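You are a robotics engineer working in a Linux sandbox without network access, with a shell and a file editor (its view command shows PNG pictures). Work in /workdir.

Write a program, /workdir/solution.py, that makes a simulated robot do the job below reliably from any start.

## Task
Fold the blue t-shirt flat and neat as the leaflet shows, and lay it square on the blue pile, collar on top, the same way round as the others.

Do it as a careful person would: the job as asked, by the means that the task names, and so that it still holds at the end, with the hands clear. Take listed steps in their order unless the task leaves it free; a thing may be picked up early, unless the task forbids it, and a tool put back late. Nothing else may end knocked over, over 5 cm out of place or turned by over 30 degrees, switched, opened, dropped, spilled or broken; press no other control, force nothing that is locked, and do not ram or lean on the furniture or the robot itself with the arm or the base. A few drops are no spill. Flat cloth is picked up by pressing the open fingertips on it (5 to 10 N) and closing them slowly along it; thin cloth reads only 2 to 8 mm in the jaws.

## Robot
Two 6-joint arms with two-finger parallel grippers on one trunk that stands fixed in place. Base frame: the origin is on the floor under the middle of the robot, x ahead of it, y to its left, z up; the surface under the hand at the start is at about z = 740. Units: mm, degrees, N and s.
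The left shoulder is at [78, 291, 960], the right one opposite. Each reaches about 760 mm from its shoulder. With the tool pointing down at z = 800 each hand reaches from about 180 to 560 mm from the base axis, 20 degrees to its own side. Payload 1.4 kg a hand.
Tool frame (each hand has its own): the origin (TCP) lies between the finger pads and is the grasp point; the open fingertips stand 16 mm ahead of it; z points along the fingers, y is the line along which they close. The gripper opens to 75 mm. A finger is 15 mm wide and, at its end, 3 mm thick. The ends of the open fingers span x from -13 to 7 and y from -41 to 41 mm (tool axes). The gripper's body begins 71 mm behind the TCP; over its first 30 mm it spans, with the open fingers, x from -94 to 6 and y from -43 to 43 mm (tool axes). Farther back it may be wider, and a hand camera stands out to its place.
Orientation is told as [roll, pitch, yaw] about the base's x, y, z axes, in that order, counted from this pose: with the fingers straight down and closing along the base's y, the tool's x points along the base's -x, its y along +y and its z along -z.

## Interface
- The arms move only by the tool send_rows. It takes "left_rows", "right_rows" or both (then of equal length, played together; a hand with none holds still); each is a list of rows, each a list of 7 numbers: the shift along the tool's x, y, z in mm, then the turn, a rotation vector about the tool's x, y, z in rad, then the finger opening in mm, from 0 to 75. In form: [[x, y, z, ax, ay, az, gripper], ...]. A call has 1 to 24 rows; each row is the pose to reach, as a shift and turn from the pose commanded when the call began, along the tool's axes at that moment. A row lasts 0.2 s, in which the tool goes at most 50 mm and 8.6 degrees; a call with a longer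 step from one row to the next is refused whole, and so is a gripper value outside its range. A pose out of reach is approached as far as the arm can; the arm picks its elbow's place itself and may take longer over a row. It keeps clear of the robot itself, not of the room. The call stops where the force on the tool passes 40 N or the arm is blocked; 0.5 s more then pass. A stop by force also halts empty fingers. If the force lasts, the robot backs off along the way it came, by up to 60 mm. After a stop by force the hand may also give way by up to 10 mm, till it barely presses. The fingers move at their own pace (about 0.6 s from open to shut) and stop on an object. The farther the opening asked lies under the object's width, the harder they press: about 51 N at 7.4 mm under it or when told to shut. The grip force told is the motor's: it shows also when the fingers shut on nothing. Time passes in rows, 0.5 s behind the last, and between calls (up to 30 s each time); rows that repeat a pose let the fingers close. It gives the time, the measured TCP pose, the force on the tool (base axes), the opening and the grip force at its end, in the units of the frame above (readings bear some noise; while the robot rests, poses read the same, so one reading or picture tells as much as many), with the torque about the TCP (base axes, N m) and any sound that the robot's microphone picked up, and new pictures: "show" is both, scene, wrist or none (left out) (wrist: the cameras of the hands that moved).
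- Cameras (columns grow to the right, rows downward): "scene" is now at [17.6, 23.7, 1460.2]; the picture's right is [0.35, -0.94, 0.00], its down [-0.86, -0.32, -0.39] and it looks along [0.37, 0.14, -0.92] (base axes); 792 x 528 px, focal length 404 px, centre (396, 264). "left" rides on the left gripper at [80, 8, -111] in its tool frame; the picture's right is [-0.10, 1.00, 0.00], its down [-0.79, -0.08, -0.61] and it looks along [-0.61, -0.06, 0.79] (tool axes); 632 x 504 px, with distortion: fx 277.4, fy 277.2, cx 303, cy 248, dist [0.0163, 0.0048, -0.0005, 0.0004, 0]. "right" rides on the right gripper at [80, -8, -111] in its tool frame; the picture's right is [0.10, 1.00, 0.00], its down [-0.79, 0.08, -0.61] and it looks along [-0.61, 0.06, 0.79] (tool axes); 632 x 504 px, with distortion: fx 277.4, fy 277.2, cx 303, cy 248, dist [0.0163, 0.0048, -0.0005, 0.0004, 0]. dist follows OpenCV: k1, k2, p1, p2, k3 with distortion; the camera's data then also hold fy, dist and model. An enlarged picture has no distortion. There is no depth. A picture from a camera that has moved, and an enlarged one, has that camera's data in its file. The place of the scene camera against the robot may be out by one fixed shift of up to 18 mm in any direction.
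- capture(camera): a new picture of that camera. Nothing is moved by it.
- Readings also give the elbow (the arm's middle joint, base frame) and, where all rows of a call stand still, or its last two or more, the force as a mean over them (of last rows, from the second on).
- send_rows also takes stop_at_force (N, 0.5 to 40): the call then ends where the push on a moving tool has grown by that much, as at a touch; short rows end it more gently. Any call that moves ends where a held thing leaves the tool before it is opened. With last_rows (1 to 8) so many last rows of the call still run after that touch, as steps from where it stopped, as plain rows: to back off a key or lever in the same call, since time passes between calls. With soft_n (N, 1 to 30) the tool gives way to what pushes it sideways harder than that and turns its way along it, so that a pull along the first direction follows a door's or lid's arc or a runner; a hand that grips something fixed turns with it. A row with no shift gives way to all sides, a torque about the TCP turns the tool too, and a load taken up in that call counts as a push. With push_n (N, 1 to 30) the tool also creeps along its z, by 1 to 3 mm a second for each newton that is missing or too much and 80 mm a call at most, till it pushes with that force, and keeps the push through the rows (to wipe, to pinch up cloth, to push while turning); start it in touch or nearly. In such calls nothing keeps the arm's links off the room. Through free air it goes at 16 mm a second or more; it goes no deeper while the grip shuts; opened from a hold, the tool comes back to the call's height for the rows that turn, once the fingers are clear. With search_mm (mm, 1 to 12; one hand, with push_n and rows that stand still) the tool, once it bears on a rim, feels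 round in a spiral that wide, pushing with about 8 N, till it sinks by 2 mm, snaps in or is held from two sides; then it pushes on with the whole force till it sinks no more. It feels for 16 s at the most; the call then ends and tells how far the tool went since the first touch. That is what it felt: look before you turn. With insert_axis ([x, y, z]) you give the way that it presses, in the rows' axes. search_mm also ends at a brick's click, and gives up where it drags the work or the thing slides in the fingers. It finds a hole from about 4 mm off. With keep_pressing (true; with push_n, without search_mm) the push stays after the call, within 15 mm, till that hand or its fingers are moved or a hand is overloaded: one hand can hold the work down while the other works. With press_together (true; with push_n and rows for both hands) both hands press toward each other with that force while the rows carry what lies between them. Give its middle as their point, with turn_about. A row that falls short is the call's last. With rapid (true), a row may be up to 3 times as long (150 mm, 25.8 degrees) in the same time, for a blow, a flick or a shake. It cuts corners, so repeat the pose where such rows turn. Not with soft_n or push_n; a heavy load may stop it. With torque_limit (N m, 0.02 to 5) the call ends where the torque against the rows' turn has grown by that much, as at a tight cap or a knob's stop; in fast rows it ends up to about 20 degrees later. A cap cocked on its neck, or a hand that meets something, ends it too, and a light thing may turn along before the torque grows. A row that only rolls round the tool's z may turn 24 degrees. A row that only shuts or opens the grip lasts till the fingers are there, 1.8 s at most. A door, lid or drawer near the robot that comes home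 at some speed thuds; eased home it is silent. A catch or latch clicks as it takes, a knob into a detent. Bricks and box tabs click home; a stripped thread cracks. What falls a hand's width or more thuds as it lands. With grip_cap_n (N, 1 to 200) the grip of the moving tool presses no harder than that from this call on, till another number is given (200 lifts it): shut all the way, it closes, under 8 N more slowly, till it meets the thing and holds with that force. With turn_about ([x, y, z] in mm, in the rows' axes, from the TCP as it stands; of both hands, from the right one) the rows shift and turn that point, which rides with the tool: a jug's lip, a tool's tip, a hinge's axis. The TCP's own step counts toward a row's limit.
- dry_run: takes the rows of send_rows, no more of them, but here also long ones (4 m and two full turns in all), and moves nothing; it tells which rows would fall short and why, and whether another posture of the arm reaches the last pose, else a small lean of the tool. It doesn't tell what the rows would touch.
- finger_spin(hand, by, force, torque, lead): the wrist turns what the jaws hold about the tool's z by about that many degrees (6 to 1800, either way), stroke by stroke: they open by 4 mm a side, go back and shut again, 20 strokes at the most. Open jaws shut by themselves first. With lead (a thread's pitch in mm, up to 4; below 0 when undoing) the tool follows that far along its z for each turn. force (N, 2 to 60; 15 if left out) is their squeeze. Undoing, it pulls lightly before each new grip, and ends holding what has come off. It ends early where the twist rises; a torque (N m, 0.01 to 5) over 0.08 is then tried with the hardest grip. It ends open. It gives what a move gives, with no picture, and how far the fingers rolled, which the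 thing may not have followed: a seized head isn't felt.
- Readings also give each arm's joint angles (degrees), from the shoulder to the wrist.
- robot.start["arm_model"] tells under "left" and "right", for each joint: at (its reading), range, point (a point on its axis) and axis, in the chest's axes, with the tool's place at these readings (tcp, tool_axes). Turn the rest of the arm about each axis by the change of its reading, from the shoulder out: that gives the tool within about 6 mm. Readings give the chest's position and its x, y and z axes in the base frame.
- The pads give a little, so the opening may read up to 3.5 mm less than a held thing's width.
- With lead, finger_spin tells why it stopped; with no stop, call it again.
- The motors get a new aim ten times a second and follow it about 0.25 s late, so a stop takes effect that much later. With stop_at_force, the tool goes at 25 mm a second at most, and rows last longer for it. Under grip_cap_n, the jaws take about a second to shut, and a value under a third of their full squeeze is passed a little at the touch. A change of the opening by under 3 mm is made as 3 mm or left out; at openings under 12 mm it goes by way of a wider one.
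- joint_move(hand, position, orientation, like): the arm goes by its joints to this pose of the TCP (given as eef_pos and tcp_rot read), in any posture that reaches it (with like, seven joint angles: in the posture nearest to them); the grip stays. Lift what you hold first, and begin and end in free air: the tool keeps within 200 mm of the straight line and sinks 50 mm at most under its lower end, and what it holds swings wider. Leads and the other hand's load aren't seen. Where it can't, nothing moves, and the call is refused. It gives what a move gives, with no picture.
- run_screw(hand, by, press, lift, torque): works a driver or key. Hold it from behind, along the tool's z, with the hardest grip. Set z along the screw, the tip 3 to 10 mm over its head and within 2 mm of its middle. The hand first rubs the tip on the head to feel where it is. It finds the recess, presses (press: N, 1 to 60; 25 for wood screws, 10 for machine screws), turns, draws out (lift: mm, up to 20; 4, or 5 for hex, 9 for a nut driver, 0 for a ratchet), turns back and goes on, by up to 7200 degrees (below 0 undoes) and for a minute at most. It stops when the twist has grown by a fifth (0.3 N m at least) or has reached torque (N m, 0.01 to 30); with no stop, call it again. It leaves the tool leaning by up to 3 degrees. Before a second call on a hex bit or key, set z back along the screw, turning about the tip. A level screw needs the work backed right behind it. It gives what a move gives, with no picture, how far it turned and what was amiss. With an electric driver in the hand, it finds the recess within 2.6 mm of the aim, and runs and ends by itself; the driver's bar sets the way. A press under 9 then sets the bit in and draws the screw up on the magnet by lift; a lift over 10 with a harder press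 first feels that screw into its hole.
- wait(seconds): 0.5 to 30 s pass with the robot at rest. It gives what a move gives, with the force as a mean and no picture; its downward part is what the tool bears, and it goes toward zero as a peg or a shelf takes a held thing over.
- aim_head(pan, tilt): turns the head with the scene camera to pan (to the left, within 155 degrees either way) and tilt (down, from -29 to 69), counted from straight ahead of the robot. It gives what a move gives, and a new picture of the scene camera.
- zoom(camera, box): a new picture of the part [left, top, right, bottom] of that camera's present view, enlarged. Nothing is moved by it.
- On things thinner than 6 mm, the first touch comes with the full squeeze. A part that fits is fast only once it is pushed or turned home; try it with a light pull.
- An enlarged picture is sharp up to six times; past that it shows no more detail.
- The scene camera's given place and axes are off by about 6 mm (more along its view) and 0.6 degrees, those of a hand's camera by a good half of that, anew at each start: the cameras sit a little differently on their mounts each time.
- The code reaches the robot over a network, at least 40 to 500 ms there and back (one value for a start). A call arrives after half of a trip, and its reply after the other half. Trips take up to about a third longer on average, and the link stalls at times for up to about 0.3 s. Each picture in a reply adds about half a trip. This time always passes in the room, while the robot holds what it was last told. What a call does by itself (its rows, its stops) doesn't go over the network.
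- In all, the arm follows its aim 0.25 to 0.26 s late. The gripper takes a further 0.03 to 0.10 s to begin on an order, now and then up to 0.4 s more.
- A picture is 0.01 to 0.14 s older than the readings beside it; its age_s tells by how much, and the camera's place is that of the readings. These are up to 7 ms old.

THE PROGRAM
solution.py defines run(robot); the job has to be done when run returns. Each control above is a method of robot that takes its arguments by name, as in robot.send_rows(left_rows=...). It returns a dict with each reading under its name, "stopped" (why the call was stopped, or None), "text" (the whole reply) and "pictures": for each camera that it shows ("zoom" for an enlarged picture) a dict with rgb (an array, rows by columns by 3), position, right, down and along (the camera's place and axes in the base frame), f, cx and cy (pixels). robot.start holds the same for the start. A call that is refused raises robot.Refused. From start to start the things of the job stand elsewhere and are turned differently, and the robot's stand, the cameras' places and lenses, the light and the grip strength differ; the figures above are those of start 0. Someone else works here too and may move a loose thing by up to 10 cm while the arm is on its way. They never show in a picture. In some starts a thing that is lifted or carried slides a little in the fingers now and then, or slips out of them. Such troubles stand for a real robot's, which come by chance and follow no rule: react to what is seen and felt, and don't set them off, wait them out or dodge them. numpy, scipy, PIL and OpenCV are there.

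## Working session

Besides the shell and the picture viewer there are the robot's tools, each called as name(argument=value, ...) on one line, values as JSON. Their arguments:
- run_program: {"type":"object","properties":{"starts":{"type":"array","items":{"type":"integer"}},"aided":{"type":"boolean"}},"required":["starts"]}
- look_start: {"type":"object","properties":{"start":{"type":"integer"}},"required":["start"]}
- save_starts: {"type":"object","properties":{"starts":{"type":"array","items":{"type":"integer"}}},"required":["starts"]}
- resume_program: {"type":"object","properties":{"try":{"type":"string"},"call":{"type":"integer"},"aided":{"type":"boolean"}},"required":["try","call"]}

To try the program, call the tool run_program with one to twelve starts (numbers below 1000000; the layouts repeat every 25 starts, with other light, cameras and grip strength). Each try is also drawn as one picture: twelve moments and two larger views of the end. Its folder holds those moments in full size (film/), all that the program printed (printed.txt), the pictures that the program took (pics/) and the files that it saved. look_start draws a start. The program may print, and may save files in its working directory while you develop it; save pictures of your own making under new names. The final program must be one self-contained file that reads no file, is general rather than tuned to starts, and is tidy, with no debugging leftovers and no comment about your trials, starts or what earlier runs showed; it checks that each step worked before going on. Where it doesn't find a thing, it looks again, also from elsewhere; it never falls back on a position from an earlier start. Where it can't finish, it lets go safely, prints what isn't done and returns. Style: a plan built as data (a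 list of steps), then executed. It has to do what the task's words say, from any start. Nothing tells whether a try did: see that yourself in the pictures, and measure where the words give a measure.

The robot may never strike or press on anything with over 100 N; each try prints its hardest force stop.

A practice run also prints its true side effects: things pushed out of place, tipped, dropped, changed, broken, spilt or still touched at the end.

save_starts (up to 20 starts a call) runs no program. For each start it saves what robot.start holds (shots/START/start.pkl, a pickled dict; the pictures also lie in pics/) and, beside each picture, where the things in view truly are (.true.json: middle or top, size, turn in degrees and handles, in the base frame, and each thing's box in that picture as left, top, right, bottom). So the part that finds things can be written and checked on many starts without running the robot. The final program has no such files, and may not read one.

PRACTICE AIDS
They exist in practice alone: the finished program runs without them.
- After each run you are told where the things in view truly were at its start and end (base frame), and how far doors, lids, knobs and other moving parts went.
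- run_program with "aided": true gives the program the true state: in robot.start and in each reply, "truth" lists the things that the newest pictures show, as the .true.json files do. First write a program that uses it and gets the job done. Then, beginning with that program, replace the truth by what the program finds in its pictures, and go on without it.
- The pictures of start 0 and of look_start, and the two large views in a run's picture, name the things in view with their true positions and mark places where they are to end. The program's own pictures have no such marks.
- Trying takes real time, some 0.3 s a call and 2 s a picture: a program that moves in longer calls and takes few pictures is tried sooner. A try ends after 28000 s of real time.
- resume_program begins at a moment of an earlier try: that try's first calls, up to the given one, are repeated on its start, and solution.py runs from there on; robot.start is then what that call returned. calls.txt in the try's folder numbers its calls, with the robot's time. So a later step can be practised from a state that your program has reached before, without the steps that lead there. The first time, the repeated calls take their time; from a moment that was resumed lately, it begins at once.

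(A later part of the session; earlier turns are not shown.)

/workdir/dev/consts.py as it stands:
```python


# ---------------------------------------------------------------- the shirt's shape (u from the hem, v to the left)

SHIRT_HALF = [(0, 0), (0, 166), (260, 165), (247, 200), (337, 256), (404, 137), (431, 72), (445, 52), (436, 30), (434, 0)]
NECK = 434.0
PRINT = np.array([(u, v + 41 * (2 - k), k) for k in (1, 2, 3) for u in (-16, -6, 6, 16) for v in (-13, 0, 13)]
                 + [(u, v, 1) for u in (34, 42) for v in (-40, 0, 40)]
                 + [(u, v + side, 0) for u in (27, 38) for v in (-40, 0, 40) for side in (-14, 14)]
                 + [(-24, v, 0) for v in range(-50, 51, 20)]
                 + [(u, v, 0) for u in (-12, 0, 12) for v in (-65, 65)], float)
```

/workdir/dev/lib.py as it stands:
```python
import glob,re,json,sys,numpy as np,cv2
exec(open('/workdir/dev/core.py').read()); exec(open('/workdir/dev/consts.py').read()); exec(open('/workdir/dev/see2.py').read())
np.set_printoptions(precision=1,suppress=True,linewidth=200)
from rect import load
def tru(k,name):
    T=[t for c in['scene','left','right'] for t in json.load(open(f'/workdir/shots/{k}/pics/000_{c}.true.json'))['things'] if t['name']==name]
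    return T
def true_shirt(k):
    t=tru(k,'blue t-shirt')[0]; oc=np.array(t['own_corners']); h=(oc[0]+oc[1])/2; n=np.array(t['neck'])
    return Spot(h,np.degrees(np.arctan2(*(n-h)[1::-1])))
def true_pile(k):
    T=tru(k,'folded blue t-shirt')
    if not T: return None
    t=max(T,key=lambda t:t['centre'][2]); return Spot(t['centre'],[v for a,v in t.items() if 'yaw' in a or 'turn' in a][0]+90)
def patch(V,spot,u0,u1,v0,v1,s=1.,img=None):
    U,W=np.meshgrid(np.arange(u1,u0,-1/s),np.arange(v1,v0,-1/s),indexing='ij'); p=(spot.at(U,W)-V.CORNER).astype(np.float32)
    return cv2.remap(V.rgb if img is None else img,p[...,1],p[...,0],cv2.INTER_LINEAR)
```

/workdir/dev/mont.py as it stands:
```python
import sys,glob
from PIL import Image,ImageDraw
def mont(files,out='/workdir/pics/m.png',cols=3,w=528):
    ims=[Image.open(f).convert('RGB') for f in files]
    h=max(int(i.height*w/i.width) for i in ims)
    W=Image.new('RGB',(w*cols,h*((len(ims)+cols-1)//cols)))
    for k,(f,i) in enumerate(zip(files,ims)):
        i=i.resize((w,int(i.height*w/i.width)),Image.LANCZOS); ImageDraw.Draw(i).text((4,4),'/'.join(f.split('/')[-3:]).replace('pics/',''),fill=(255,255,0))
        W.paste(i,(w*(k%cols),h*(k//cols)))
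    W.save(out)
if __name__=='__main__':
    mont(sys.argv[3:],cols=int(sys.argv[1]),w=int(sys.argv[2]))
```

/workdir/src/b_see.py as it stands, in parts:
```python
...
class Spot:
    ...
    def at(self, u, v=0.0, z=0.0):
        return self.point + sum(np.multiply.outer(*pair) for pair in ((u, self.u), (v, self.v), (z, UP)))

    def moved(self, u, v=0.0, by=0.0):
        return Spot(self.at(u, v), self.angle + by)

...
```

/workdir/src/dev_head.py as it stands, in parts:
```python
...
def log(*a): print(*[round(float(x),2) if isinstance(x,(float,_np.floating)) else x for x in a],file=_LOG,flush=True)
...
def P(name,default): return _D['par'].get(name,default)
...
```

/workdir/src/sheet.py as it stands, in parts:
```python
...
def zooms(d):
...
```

```bash
cd /workdir/runs; grep -A22 "STEP 7" 028_start7/log.txt | cut -c1-140; grep -A14 "STEP 9" 028_start24/log.txt | cut -c1-140; grep -A16 "STEP 9" 028_start2/log.txt | cut -c1-140; for k in 0 2 7 8 10 11 12 15 22 24; do python3 - <<E
import sys; sys.path.insert(0,'/workdir/dev')
from lib import *
L=open('028_start$k/log.txt').read().split('\n'); s=[l for l in L if l.startswith('shirt')][-1].split()[1]; p=[l for l in L if l.startswith('pile')][1].split()[1]
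S=eval(s); T=true_shirt($k); P=eval(p).moved(48); TP=true_pile($k)
print($k,'shirt err hem',(S.point-T.point)[:2],'neck',(S.at(400)-T.at(400))[:2],'pile',TP and ((P.point-TP.point)[:2],round(P.angle-TP.angle,1)))
E
done
```

```text
STEP 7 fold the hem to the collar call 46 t 101.7
  t=108.0 l aim [250.3  59.  795. ] err [0.5 1.5 0.5] ori [-90.  30.  -0.] F [1.2, 0.6, 1.6] gap 36.4
  t=108.0 r aim [248.4 -57.  795. ] err [  0.1 -20.7  -0.2] ori [89. 30.  0.] F [-1.3, -1.3, -0.1] gap 36.4
  t=109.2 l aim [250.3  59.  751. ] err [0.8 0.9 2.2] ori [-90.  30.  -0.] F [-0.5, 0.9, 1.0] gap 36.4
  t=109.2 r aim [248.4 -57.  751. ] err [ -0.4 -20.8   0.3] ori [89. 30.  0.] F [-1.0, 0.3, 1.9] gap 36.4
  t=110.2 l aim [250.3  59.  748. ] err [0.7 0.6 1.6] ori [-91.  30.  -0.] F [-0.5, -0.4, 1.6] gap 36.4
  t=110.2 r aim [248.4 -57.  748. ] err [ -0.8 -20.7   0.4] ori [89. 30.  0.] F [-1.4, 0.6, -0.7] gap 36.4
  t=111.3 l aim [250.3  59.  745. ] err [ 1.7 -1.1  3.4] ori [-91.  30.   0.] F [-1.5, 1.7, 10.2] gap 36.0
  t=111.3 r aim [248.4 -57.  745. ] err [ -0.7 -20.2   0. ] ori [89. 30.  0.] F [0.0, -2.2, 1.3] gap 36.4
  t=112.3 r aim [248.4 -57.  742. ] err [ -0.7 -21.    1.9] ori [89. 30.  0.] F [-3.2, -3.8, 13.0] gap 36.4
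  t=115.0 l aim [268.3  58.7 745. ] err [-2.8 -3.8  3. ] ori [-90.  31.  -2.] F [-3.2, 1.4, 8.3] gap 4.7
  t=115.0 r aim [266.4 -57.3 742. ] err [ -2.8 -19.9   1.6] ori [88. 30.  1.] F [-2.4, -2.0, 8.0] gap 0.0
MISSED ['right']
  t=116.1 r aim [266.4 -57.3 767. ] err [ -0.2 -20.2  -0.4] ori [89. 30.  0.] F [-0.4, -0.9, -1.6] gap 0.0
  t=117.7 r aim [254.4 -57.1 751. ] err [ -0.3 -20.    0.3] ori [89. 30.  0.] F [0.7, 0.0, -0.2] gap 36.0
  t=118.7 r aim [254.4 -57.1 748. ] err [ -0.6 -20.    0.5] ori [89. 30.  0.] F [0.4, -0.6, 1.4] gap 36.0
  t=119.7 r aim [254.4 -57.1 745. ] err [ -0.6 -19.8   0.2] ori [89. 30.  0.] F [0.3, -0.6, 1.0] gap 36.0
  t=120.8 r aim [254.4 -57.1 742. ] err [ -0.8 -19.8   1.8] ori [89. 30.  0.] F [-2.5, -4.0, 13.0] gap 35.6
  t=123.4 r aim [272.4 -57.4 742. ] err [ -4.2 -19.5   1.4] ori [88. 30.  1.] F [-2.5, -3.8, 13.1] gap 0.0
MISSED ['right']
  t=124.4 r aim [272.4 -57.4 767. ] err [ -2.  -19.2  -0.4] ori [88. 30.  1.] F [0.4, 0.5, -0.9] gap 0.0
  t=126.0 r aim [260.4 -57.2 751. ] err [  0.1 -20.3   0.4] ori [89. 30. -0.] F [-0.4, 0.1, 0.4] gap 36.0
  t=127.0 r aim [260.4 -57.2 748. ] err [ -0.  -19.8  -0. ] ori [89. 30. -0.] F [0.0, 0.4, 1.1] gap 36.0
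STEP 9 turn the packet over call 47 t 109.4
  t=115.2 l aim [350.6  73.  795. ] err [-2.6  0.8  1.9] ori [-95.  29.   9.] F [-1.0, 1.3, -0.2] gap 44.5
  t=115.2 r aim [349.4 -47.  795. ] err [ 1.3  0.2 -0.2] ori [94. 30. -9.] F [-0.6, 0.5, 0.5] gap 44.1
  t=116.3 l aim [350.6  73.  751. ] err [-1.1 -0.3  0.7] ori [-95.  30.   9.] F [0.0, 0.1, 0.3] gap 44.5
  t=116.3 r aim [349.4 -47.  751. ] err [0.2 1.4 0.7] ori [ 94.  30. -10.] F [-1.8, -0.9, 0.5] gap 44.1
  t=117.2 l aim [350.6  73.  748. ] err [-1.3 -0.5  0.6] ori [-95.  29.   9.] F [-1.2, 0.0, 0.3] gap 44.5
  t=117.2 r aim [349.4 -47.  748. ] err [0.  1.  1.1] ori [ 94.  30. -10.] F [-1.0, -0.9, 5.2] gap 44.1
  t=118.0 l aim [350.6  73.  745. ] err [-1.6 -0.9  2.7] ori [-95.  30.   9.] F [-2.1, 2.8, 13.4] gap 44.5
  t=120.5 l aim [372.6  72.8 745. ] err [-31.4   1.8  -1. ] ori [-90.  30.   0.] F [-8.4, 4.0, 15.6] gap 0.0
  t=120.5 r aim [371.4 -47.2 748. ] err [-5.2  1.  -0.8] ori [93. 30. -8.] F [-2.2, -0.7, 1.5] gap 5.9
MISSED ['left']
  t=121.4 l aim [372.6  72.8 770. ] err [-3.4 -1.5  0.1] ori [-95.  30.   8.] F [0.1, -0.7, -0.2] gap 0.0
  t=122.8 l aim [356.6  72.9 751. ] err [ 0.2 -0.8  0.4] ori [-95.  30.   9.] F [0.6, 0.1, 0.4] gap 44.5
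  t=123.7 l aim [356.6  72.9 748. ] err [ 0.2 -0.8  0.6] ori [-95.  30.   9.] F [-0.4, 1.9, 4.9] gap 44.5
  t=124.5 l aim [356.6  72.9 746.5] err [-0.  -0.7  1.7] ori [-95.  30.   9.] F [-1.2, 2.6, 7.8] gap 44.5
STEP 9 turn the packet over call 70 t 138.4
  t=144.1 l aim [343.3  54.1 795. ] err [-0.8 -1.2 -2.9] ori [-92.  30.   9.] F [-1.6, 1.0, 0.6] gap 43.8
  t=144.1 r aim [348.2 -65.8 795. ] err [ 1.6 -0.3  1.7] ori [97. 30. -9.] F [-0.7, -1.8, 0.9] gap 43.8
  t=145.1 l aim [343.3  54.1 751. ] err [ 1.4 -2.   3.1] ori [-92.  30.  10.] F [-0.6, 0.0, 4.4] gap 43.8
  t=145.1 r aim [348.2 -65.8 751. ] err [ 2.  -2.4  1.5] ori [97. 30. -9.] F [-0.4, -0.7, 1.2] gap 43.8
  t=146.0 l aim [343.3  54.1 748. ] err [ 3.3 -3.3  4.6] ori [-92.  30.  10.] F [-2.2, 2.0, 6.6] gap 43.8
  t=146.0 r aim [348.2 -65.8 748. ] err [ 0.9 -1.3  2.1] ori [97. 30. -9.] F [-1.5, -2.3, 8.1] gap 43.8
  t=146.8 l aim [343.3  54.1 746.5] err [ 4.6 -4.7  5.6] ori [-93.  31.  10.] F [-4.1, 3.1, 9.7] gap 43.8
  t=149.3 l aim [365.2  55.  746.5] err [ 1.4 -8.1  6.6] ori [-92.  32.   9.] F [-2.9, 1.0, 12.2] gap 6.6
  t=149.3 r aim [370.2 -64.9 748. ] err [-30.   -6.1  -1.9] ori [92. 30. -1.] F [-7.2, -2.1, 9.1] gap 1.5
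course left [0. 0. 0.] room 112
course right [0. 0. 0.] room 15
course left [0. 0. 0.] room 15
  t=153.3 l aim [228.2  81.1 945. ] err [-0.7 -0.6 -1.4] ori [-92.  30.   9.] F [0.9, -1.1, -0.1] gap 6.2
  t=153.3 r aim [233.1 -38.8 945. ] err [-2.  -0.4 -1.2] ori [97. 30. -9.] F [-0.3, 0.0, 0.0] gap 1.5
course left [0. 0. 0.] room 48
course right [0. 0. 0.] room 15
0 shirt err hem [-0.4 -2.8] neck [-0.5 -2.2] pile (array([-7.8, -5.7]), -0.3)
2 shirt err hem [ 2.9 -1.1] neck [2.8 6.6] pile (array([-5.3, 10.1]), -0.1)
7 shirt err hem [ 2.5 -2. ] neck [ 2.5 -1.2] pile (array([-3.9, -2.7]), -0.3)
8 shirt err hem [-1.5 -0.5] neck [-1.5  1.1] pile None
10 shirt err hem [-0.5  2.3] neck [-0.4  0.4] pile (array([-1.6, -3.6]), 0.0)
11 shirt err hem [-2.5  0.4] neck [-2.5 -1.2] pile (array([-2.8, -3.2]), 0.8)
12 shirt err hem [-1.1  0.8] neck [-1.1  1.3] pile (array([-4.2,  0.3]), -0.7)
15 shirt err hem [-2.9  3.2] neck [-3.1 -2.5] pile (array([-2.1,  2.3]), 0.0)
22 shirt err hem [-7.1  0.3] neck [-7.1 -1.6] pile (array([-8.2, -0.2]), -0.9)
24 shirt err hem [0.1 3.7] neck [0.1 4.5] pile (array([-5.4, -2.9]), -0.7)
```

```bash
cd /workdir/runs; for k in 11 12 22 2 0; do echo == $k; sed -n '/STEP 10/,$p' 028_start$k/log.txt | grep "TRUTH pile\|^pivot\|^pile" | sed 's/Spot//g' | cut -c1-150; done; cd ../src; python3 - <<'E'
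from sheet import *
from mont import mont
fs=[]
for k in (11,12,22):
    Z,e=zooms(f'/workdir/runs/028_start{k}'); fs+=(Z[11][:2]+Z[11][-4:])[:6]
mont(fs,cols=6,w=266)
E
```

```text
== 11
  TRUTH pile [345.0, 402.0, 771.0] 12.0 0
  TRUTH pile [345.0, 402.0, 771.0] 12.0 0
  TRUTH pile [345.0, 402.0, 771.0] 12.0 0
pile ((341.7,398.1),12.2) 0.85
  TRUTH pile [345.0, 402.0, 771.0] 12.0 0
pivot ((415.3,89.2),276.8) expected ((410.5,98.2),271.6) score 0.8 hand [-142.     8.4]
  TRUTH pile [340.0, 429.0, 771.0] 25.0 0
pivot ((425.8,377.8),287.5) expected ((402.4,381.1),272.5) score 0.67 hand [-138.6   13.2]
  TRUTH pile [338.0, 433.0, 771.0] 29.0 0
pivot ((419.5,411.2),310.4) expected ((414.4,413.8),307.2) score 0.74 hand [-138.1    5.2]
  TRUTH pile [338.0, 433.0, 771.0] 29.0 0
pivot ((417.9,407.1),332.6) expected ((416.8,414.3),332.2) score 0.72 hand [-137.3    6.8]
  TRUTH pile [338.0, 433.0, 771.0] 29.0 0
pivot ((448.3,408.7),358.0) expected ((407.8,412.4),357.2) score 0.36 hand [-173.7    4.3]
  TRUTH pile [338.0, 433.0, 771.0] 29.0 0
pivot ((453.3,399.9),368.3) expected ((407.8,412.4),372.2) score 0.35 hand [-175.9    9.9]
  TRUTH pile [338.0, 433.0, 771.0] 29.0 0
== 12
  TRUTH pile [468.0, 488.0, 771.0] 30.0 0
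  TRUTH pile [468.0, 488.0, 771.0] 30.0 0
  TRUTH pile [468.0, 488.0, 771.0] 30.0 0
pile ((463.2,488.4),29.9) 0.84
  TRUTH pile [468.0, 488.0, 771.0] 30.0 0
pivot ((455.2,104.7),257.0) expected ((464.5,118.6),262.8) score 0.76 hand [-147.9   -7.6]
  TRUTH pile [466.0, 526.0, 771.0] 40.0 0
pivot ((536.5,475.3),268.7) expected ((512.1,489.7),261.6) score 0.62 hand [-145.9   -8.5]
  TRUTH pile [466.0, 526.0, 771.0] 40.0 0
pivot ((513.2,513.3),274.6) expected ((537.8,531.3),299.9) score 0.37 hand [-136.2  -30.8]
  TRUTH pile [466.0, 526.0, 771.0] 40.0 0
pivot ((563.5,546.8),327.0) expected ((537.8,531.3),324.9) score 0.58 hand [-146.   -22.1]
  TRUTH pile [466.0, 526.0, 771.0] 40.0 0
pivot ((568.2,539.1),334.2) expected ((564.1,546.4),349.9) score 0.53 hand [-135.   -31.1]
  TRUTH pile [466.0, 526.0, 771.0] 40.0 0
pivot ((572.4,529.5),360.4) expected ((559.1,543.5),374.9) score 0.39 hand [-142.1  -19.1]
  TRUTH pile [466.0, 526.0, 771.0] 40.0 0
pivot ((584.4,521.1),366.9) expected ((559.1,543.5),389.9) score 0.44 hand [-144.9  -26.8]
  TRUTH pile [466.0, 526.0, 771.0] 40.0 0
== 22
  TRUTH pile [467.0, 448.0, 771.0] 24.0 0
  TRUTH pile [467.0, 448.0, 771.0] 24.0 0
  TRUTH pile [467.0, 448.0, 771.0] 24.0 0
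pile ((458.8,446.9),23.1) 0.84
  TRUTH pile [467.0, 448.0, 771.0] 24.0 0
pivot ((447.5,115.0),254.9) expected ((462.2,121.8),261.2) score 0.75 hand [-142.6   -2.3]
  TRUTH pile [466.0, 473.0, 771.0] 35.0 0
pivot ((502.6,412.4),241.7) expected ((509.7,441.7),259.3) score 0.36 hand [-155.9  -47.9]
  TRUTH pile [466.0, 473.0, 771.0] 36.0 0
pivot ((545.0,488.8),299.1) expected ((515.2,470.9),293.1) score 0.5 hand [-131.2  -20.8]
  TRUTH pile [465.0, 473.0, 771.0] 36.0 0
pivot ((538.5,484.0),308.7) expected ((547.3,484.6),318.1) score 0.54 hand [-126.2  -14.3]
  TRUTH pile [465.0, 472.0, 771.0] 37.0 0
pivot ((536.7,480.4),331.8) expected ((540.4,481.7),343.1) score 0.44 hand [-127.8  -23.2]
  TRUTH pile [465.0, 472.0, 771.0] 37.0 0
pivot ((574.6,447.1),343.6) expected ((537.0,480.2),368.1) score 0.32 hand [-166.4  -34.1]
  TRUTH pile [465.0, 472.0, 771.0] 37.0 0
pivot ((515.3,484.6),402.7) expected ((537.0,480.2),383.1) score 0.28 hand [-112.2   26.8]
  TRUTH pile [465.0, 472.0, 771.0] 37.0 0
== 2
  TRUTH pile [356.0, 450.0, 771.0] -21.0 0
  TRUTH pile [356.0, 450.0, 771.0] -21.0 0
  TRUTH pile [356.0, 450.0, 771.0] -21.0 0
pile ((350.8,460.0),-20.7) 0.83
  TRUTH pile [356.0, 450.0, 771.0] -21.0 0
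pivot ((436.2,122.6),275.4) expected ((416.5,131.7),271.4) score 0.87 hand [-143.6   -9.6]
  TRUTH pile [353.0, 457.0, 771.0] -15.0 0
pivot ((478.8,405.1),295.8) expected ((410.4,409.7),275.1) score 0.72 hand [-158.3  -12.6]
  TRUTH pile [353.0, 457.0, 771.0] -15.0 0
pivot ((489.2,404.4),317.0) expected ((474.9,413.1),324.3) score 0.7 hand [-148.3  -20.2]
  TRUTH pile [353.0, 457.0, 771.0] -15.0 0
pivot ((493.3,398.4),328.6) expected ((484.7,408.6),339.3) score 0.71 hand [-143.3  -20.4]
  TRUTH pile [351.0, 458.0, 771.0] -14.0 0
== 0
pile ((524.2,440.5),1.4) 0.84
  TRUTH pile [532.0, 446.0, 771.0] 1.0 0
pivot ((462.6,69.9),249.3) expected ((469.1,97.5),251.1) score 0.79 hand [-161.1   -7.9]
  TRUTH pile [538.0, 492.0, 771.0] 22.0 0
pivot ((589.4,370.7),257.0) expected ((575.9,413.7),251.8) score 0.75 hand [-171.3  -10.8]
  TRUTH pile [538.0, 492.0, 771.0] 22.0 0
pivot ((617.7,394.0),276.1) expected ((602.9,429.2),271.4) score 0.76 hand [-169.1   -0.1]
  TRUTH pile [538.0, 492.0, 771.0] 22.0 0
pivot ((623.0,408.9),295.4) expected ((612.5,442.8),296.4) score 0.79 hand [-168.     2.5]
  TRUTH pile [538.0, 492.0, 771.0] 22.0 0
pivot ((622.8,412.8),318.1) expected ((607.0,442.6),321.4) score 0.84 hand [-164.5    3.8]
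  TRUTH pile [538.0, 492.0, 771.0] 23.0 0
pivot ((609.5,415.6),338.6) expected ((590.1,442.2),346.4) score 0.4 hand [-159.5   -0.6]
  TRUTH pile [538.0, 492.0, 771.0] 23.0 0
pivot ((592.6,398.6),343.0) expected ((559.2,435.4),361.4) score 0.29 hand [-168.9  -16.6]
```

View /workdir/pics/m.png

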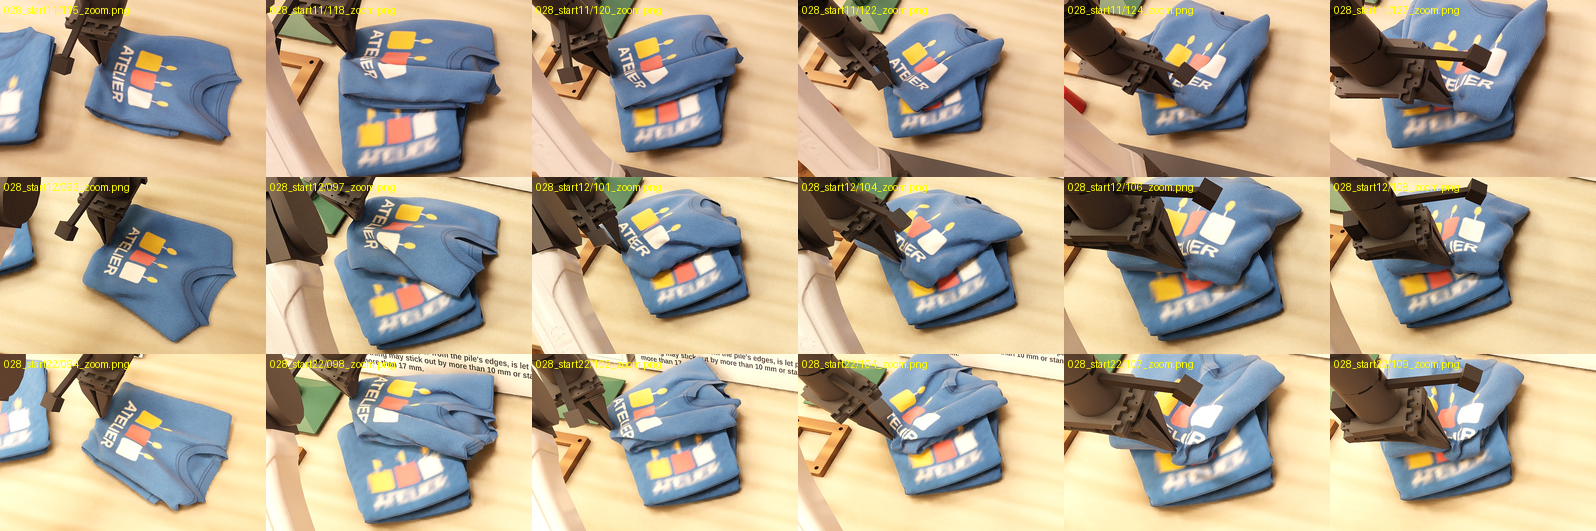

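```bash
cd /workdir/dev; for r in 013 014 016 017 018 019 020 021 022 023 024; do echo -n "$r: "; grep -A6 "^def run" ../runs/${r}_start11/solution.py | tail -n +2 | tr -s ' ' | tr '\n' ';' | cut -c1-260; echo; done; which gcc g++ cc clang; python3 mont.py 4 400 $(ls ../runs/013_start11/pics/*scene.png | tail -5 | head -3) $(ls ../runs/013_start11/pics/*zoom.png | tail -1) $(for r in 014 016 017 018 019 020 021 022 023 024; do ls ../runs/${r}_start11/pics/*zoom.png | tail -1; done) $(ls ../runs/013_start11/pics/*left.png | tail -3 | head -2)
```

```text
013:  A=Arms(robot); A.travel({"right":PARK["right"]}); turn_over(A,vec(322,-5,740),0,vec(345,402,782),12); A.travel({'left':(vec(130,520,965),ori(60))}); robot.aim_head(pan=45,tilt=55); L=robot.zoom(camera='scene',box=[276,184,516,344]); log(L['truth']);

014:  A=Arms(robot); flip2(A,vec(322,-5,740),0); L=look(A); t=truth(L)[0]; log(t); twirl(A,'left',vec(*np.mean(t['corners'],0)[:2],740),180); L=look(A); log(truth(L));

016:  A=Arms(robot); C=vec(345,402,782); b=12; a=-8; c=vec(398,123,740); twirl(A,'left',c,22,z=12); a=12; onto(A,c+heading(a+90)*90,a,C,b); A.travel({'left':(vec(130,520,965),ori(60))}); robot.aim_head(pan=45,tilt=55); L=robot.zoom(camera='scene',box=[276,184,516,3

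017:  A=Arms(robot); C=vec(345,402,782); b=12; hang_over(A,vec(425,85,740),0,C,b); final(A);

018:  A=Arms(robot); roll(A,'right',vec(425,-95,740),0,H=95,run=255); look(A);

019:  A=Arms(robot); C=vec(345,402,782); b=12; hang_over(A,vec(425,85,740),0,C,b); final(A);

020:  A=Arms(robot); hang_over(A,vec(425,85,740),0,vec(345,402,782),12,under=1,grip=35); final(A);

021:  A=Arms(robot); hang_over(A,vec(425,85,740),0,vec(345,402,782),12,OP=32,out=7,grip=22,HL=190,HT=150,run=200,place=25,pics=False); final(A);

022:  A=Arms(robot); C=vec(345,402,782); b=12; c=vec(428,-4,740); twirl(A,'left',c,185,z=12); L=look(A); c,a,w,l=packet(L,c,0); G=C+heading(b-90)*250-heading(b)*110; G[2]=740; flip3(A,c+heading(a)*l/2,a,G,b); L=look(A); c,a,w,l=packet(L,G+heading(b)*110,b); tow(A,c

023:  A=Arms(robot); C=vec(345,402,782); b=12; tow2(A,vec(425,84,740),0,C,b,178); final(A); robot.zoom(camera='right',box=[143,100,463,356]);

024:  A=Arms(robot); C=vec(345,402,782); b=12; trailer(A,vec(322,-5,740),0,C,b,lead=-19); final(A);
which: no gcc in (/usr/local/sbin:/usr/local/bin:/usr/sbin:/usr/bin:/sbin:/bin)
which: no g++ in (/usr/local/sbin:/usr/local/bin:/usr/sbin:/usr/bin:/sbin:/bin)
which: no cc in (/usr/local/sbin:/usr/local/bin:/usr/sbin:/usr/bin:/sbin:/bin)
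which: no clang in (/usr/local/sbin:/usr/local/bin:/usr/sbin:/usr/bin:/sbin:/bin)
```

View /workdir/pics/m.png

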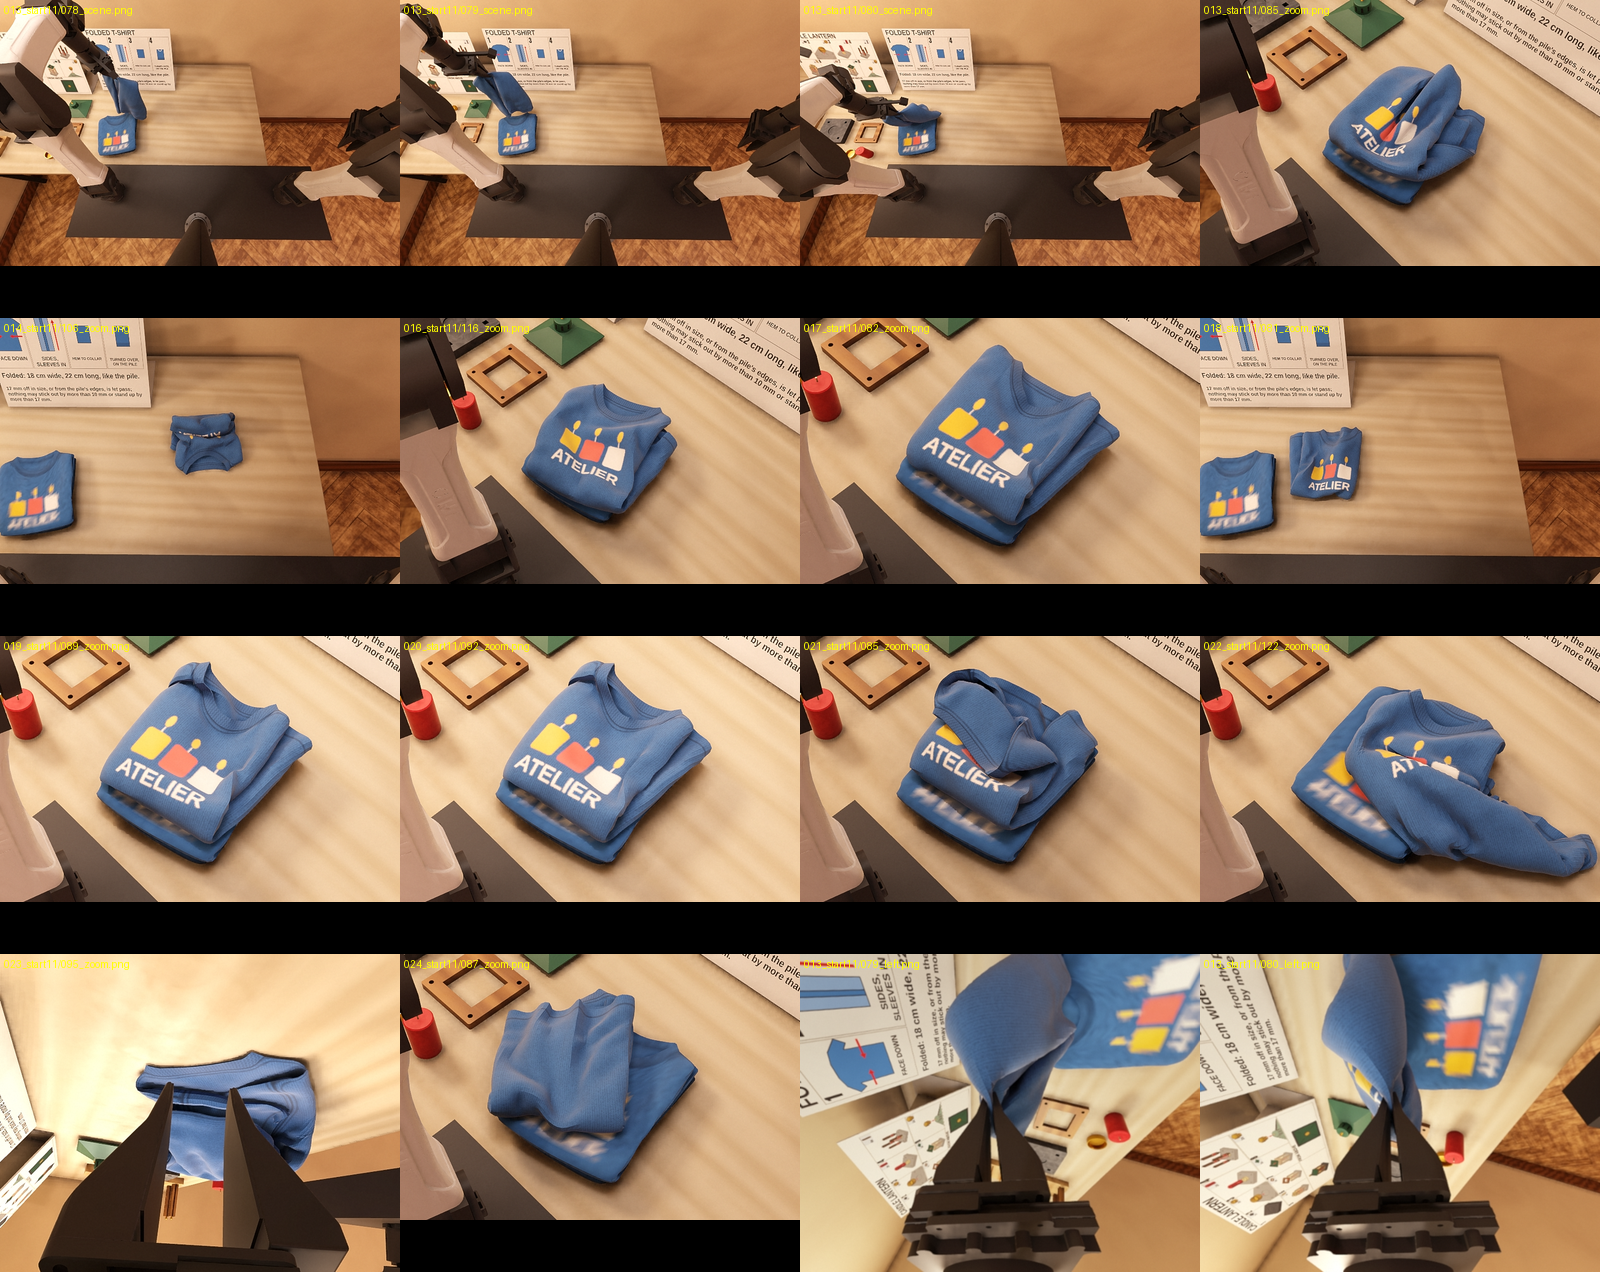

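```bash
cd /workdir/dev; for r in 017 019 020; do tail -1 ../runs/${r}_start11/log.txt | cut -c1-520; done; ls ../runs/020_start11/pics/*.png | xargs -n1 basename | tr '\n' ' '; python3 - <<'E'
from PIL import Image
import glob
from mont import mont
fs=[]
for r in ('017','020'):
    S=sorted(glob.glob(f'../runs/{r}_start11/pics/*scene.png'))[-5:-1]
    for i,f in enumerate(S):
        Image.open(f).crop((130,80,430,320)).resize((600,480),Image.LANCZOS).save(f'/tmp/{r}{i}.png'); fs.append(f'/tmp/{r}{i}.png')
fs+=sorted(glob.glob('../runs/020_start11/pics/*left.png'))[-4:]
mont(fs,cols=4,w=400)
E
```

```text
[{'name': 'blue t-shirt', 'centre': [348.0, 402.0, 797.0], 'corners': [[246.0, 456.0, 792.0], [270.0, 300.0, 810.0], [458.0, 306.0, 788.0], [429.0, 511.0, 798.0]], 'top_z': 829.0, 'own_corners': [[451.0, 481.0, 775.0], [461.0, 361.0, 795.0], [355.0, 461.0, 808.0], [350.0, 465.0, 796.0]], 'lies_open': 0.27, 'neck': [452.0, 416.0, 784.0]}]
[{'name': 'blue t-shirt', 'centre': [342.0, 407.0, 798.0], 'corners': [[236.0, 458.0, 791.0], [268.0, 304.0, 803.0], [456.0, 320.0, 796.0], [417.0, 509.0, 797.0]], 'top_z': 838.0, 'own_corners': [[443.0, 482.0, 782.0], [456.0, 373.0, 797.0], [349.0, 470.0, 811.0], [327.0, 441.0, 802.0]], 'lies_open': 0.25, 'neck': [438.0, 433.0, 796.0]}]
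[{'name': 'blue t-shirt', 'centre': [346.0, 409.0, 798.0], 'corners': [[243.0, 458.0, 786.0], [265.0, 310.0, 800.0], [456.0, 316.0, 784.0], [427.0, 512.0, 787.0]], 'top_z': 834.0, 'own_corners': [[451.0, 479.0, 776.0], [457.0, 366.0, 792.0], [357.0, 469.0, 811.0], [332.0, 464.0, 799.0]], 'lies_open': 0.26, 'neck': [443.0, 428.0, 795.0]}]
066_zoom.png 073_zoom.png 076_zoom.png 078_zoom.png 080_zoom.png 085_left.png 085_scene.png 086_left.png 086_scene.png 087_left.png 087_scene.png 088_left.png 088_scene.png 091_scene.png 092_zoom.png 
```

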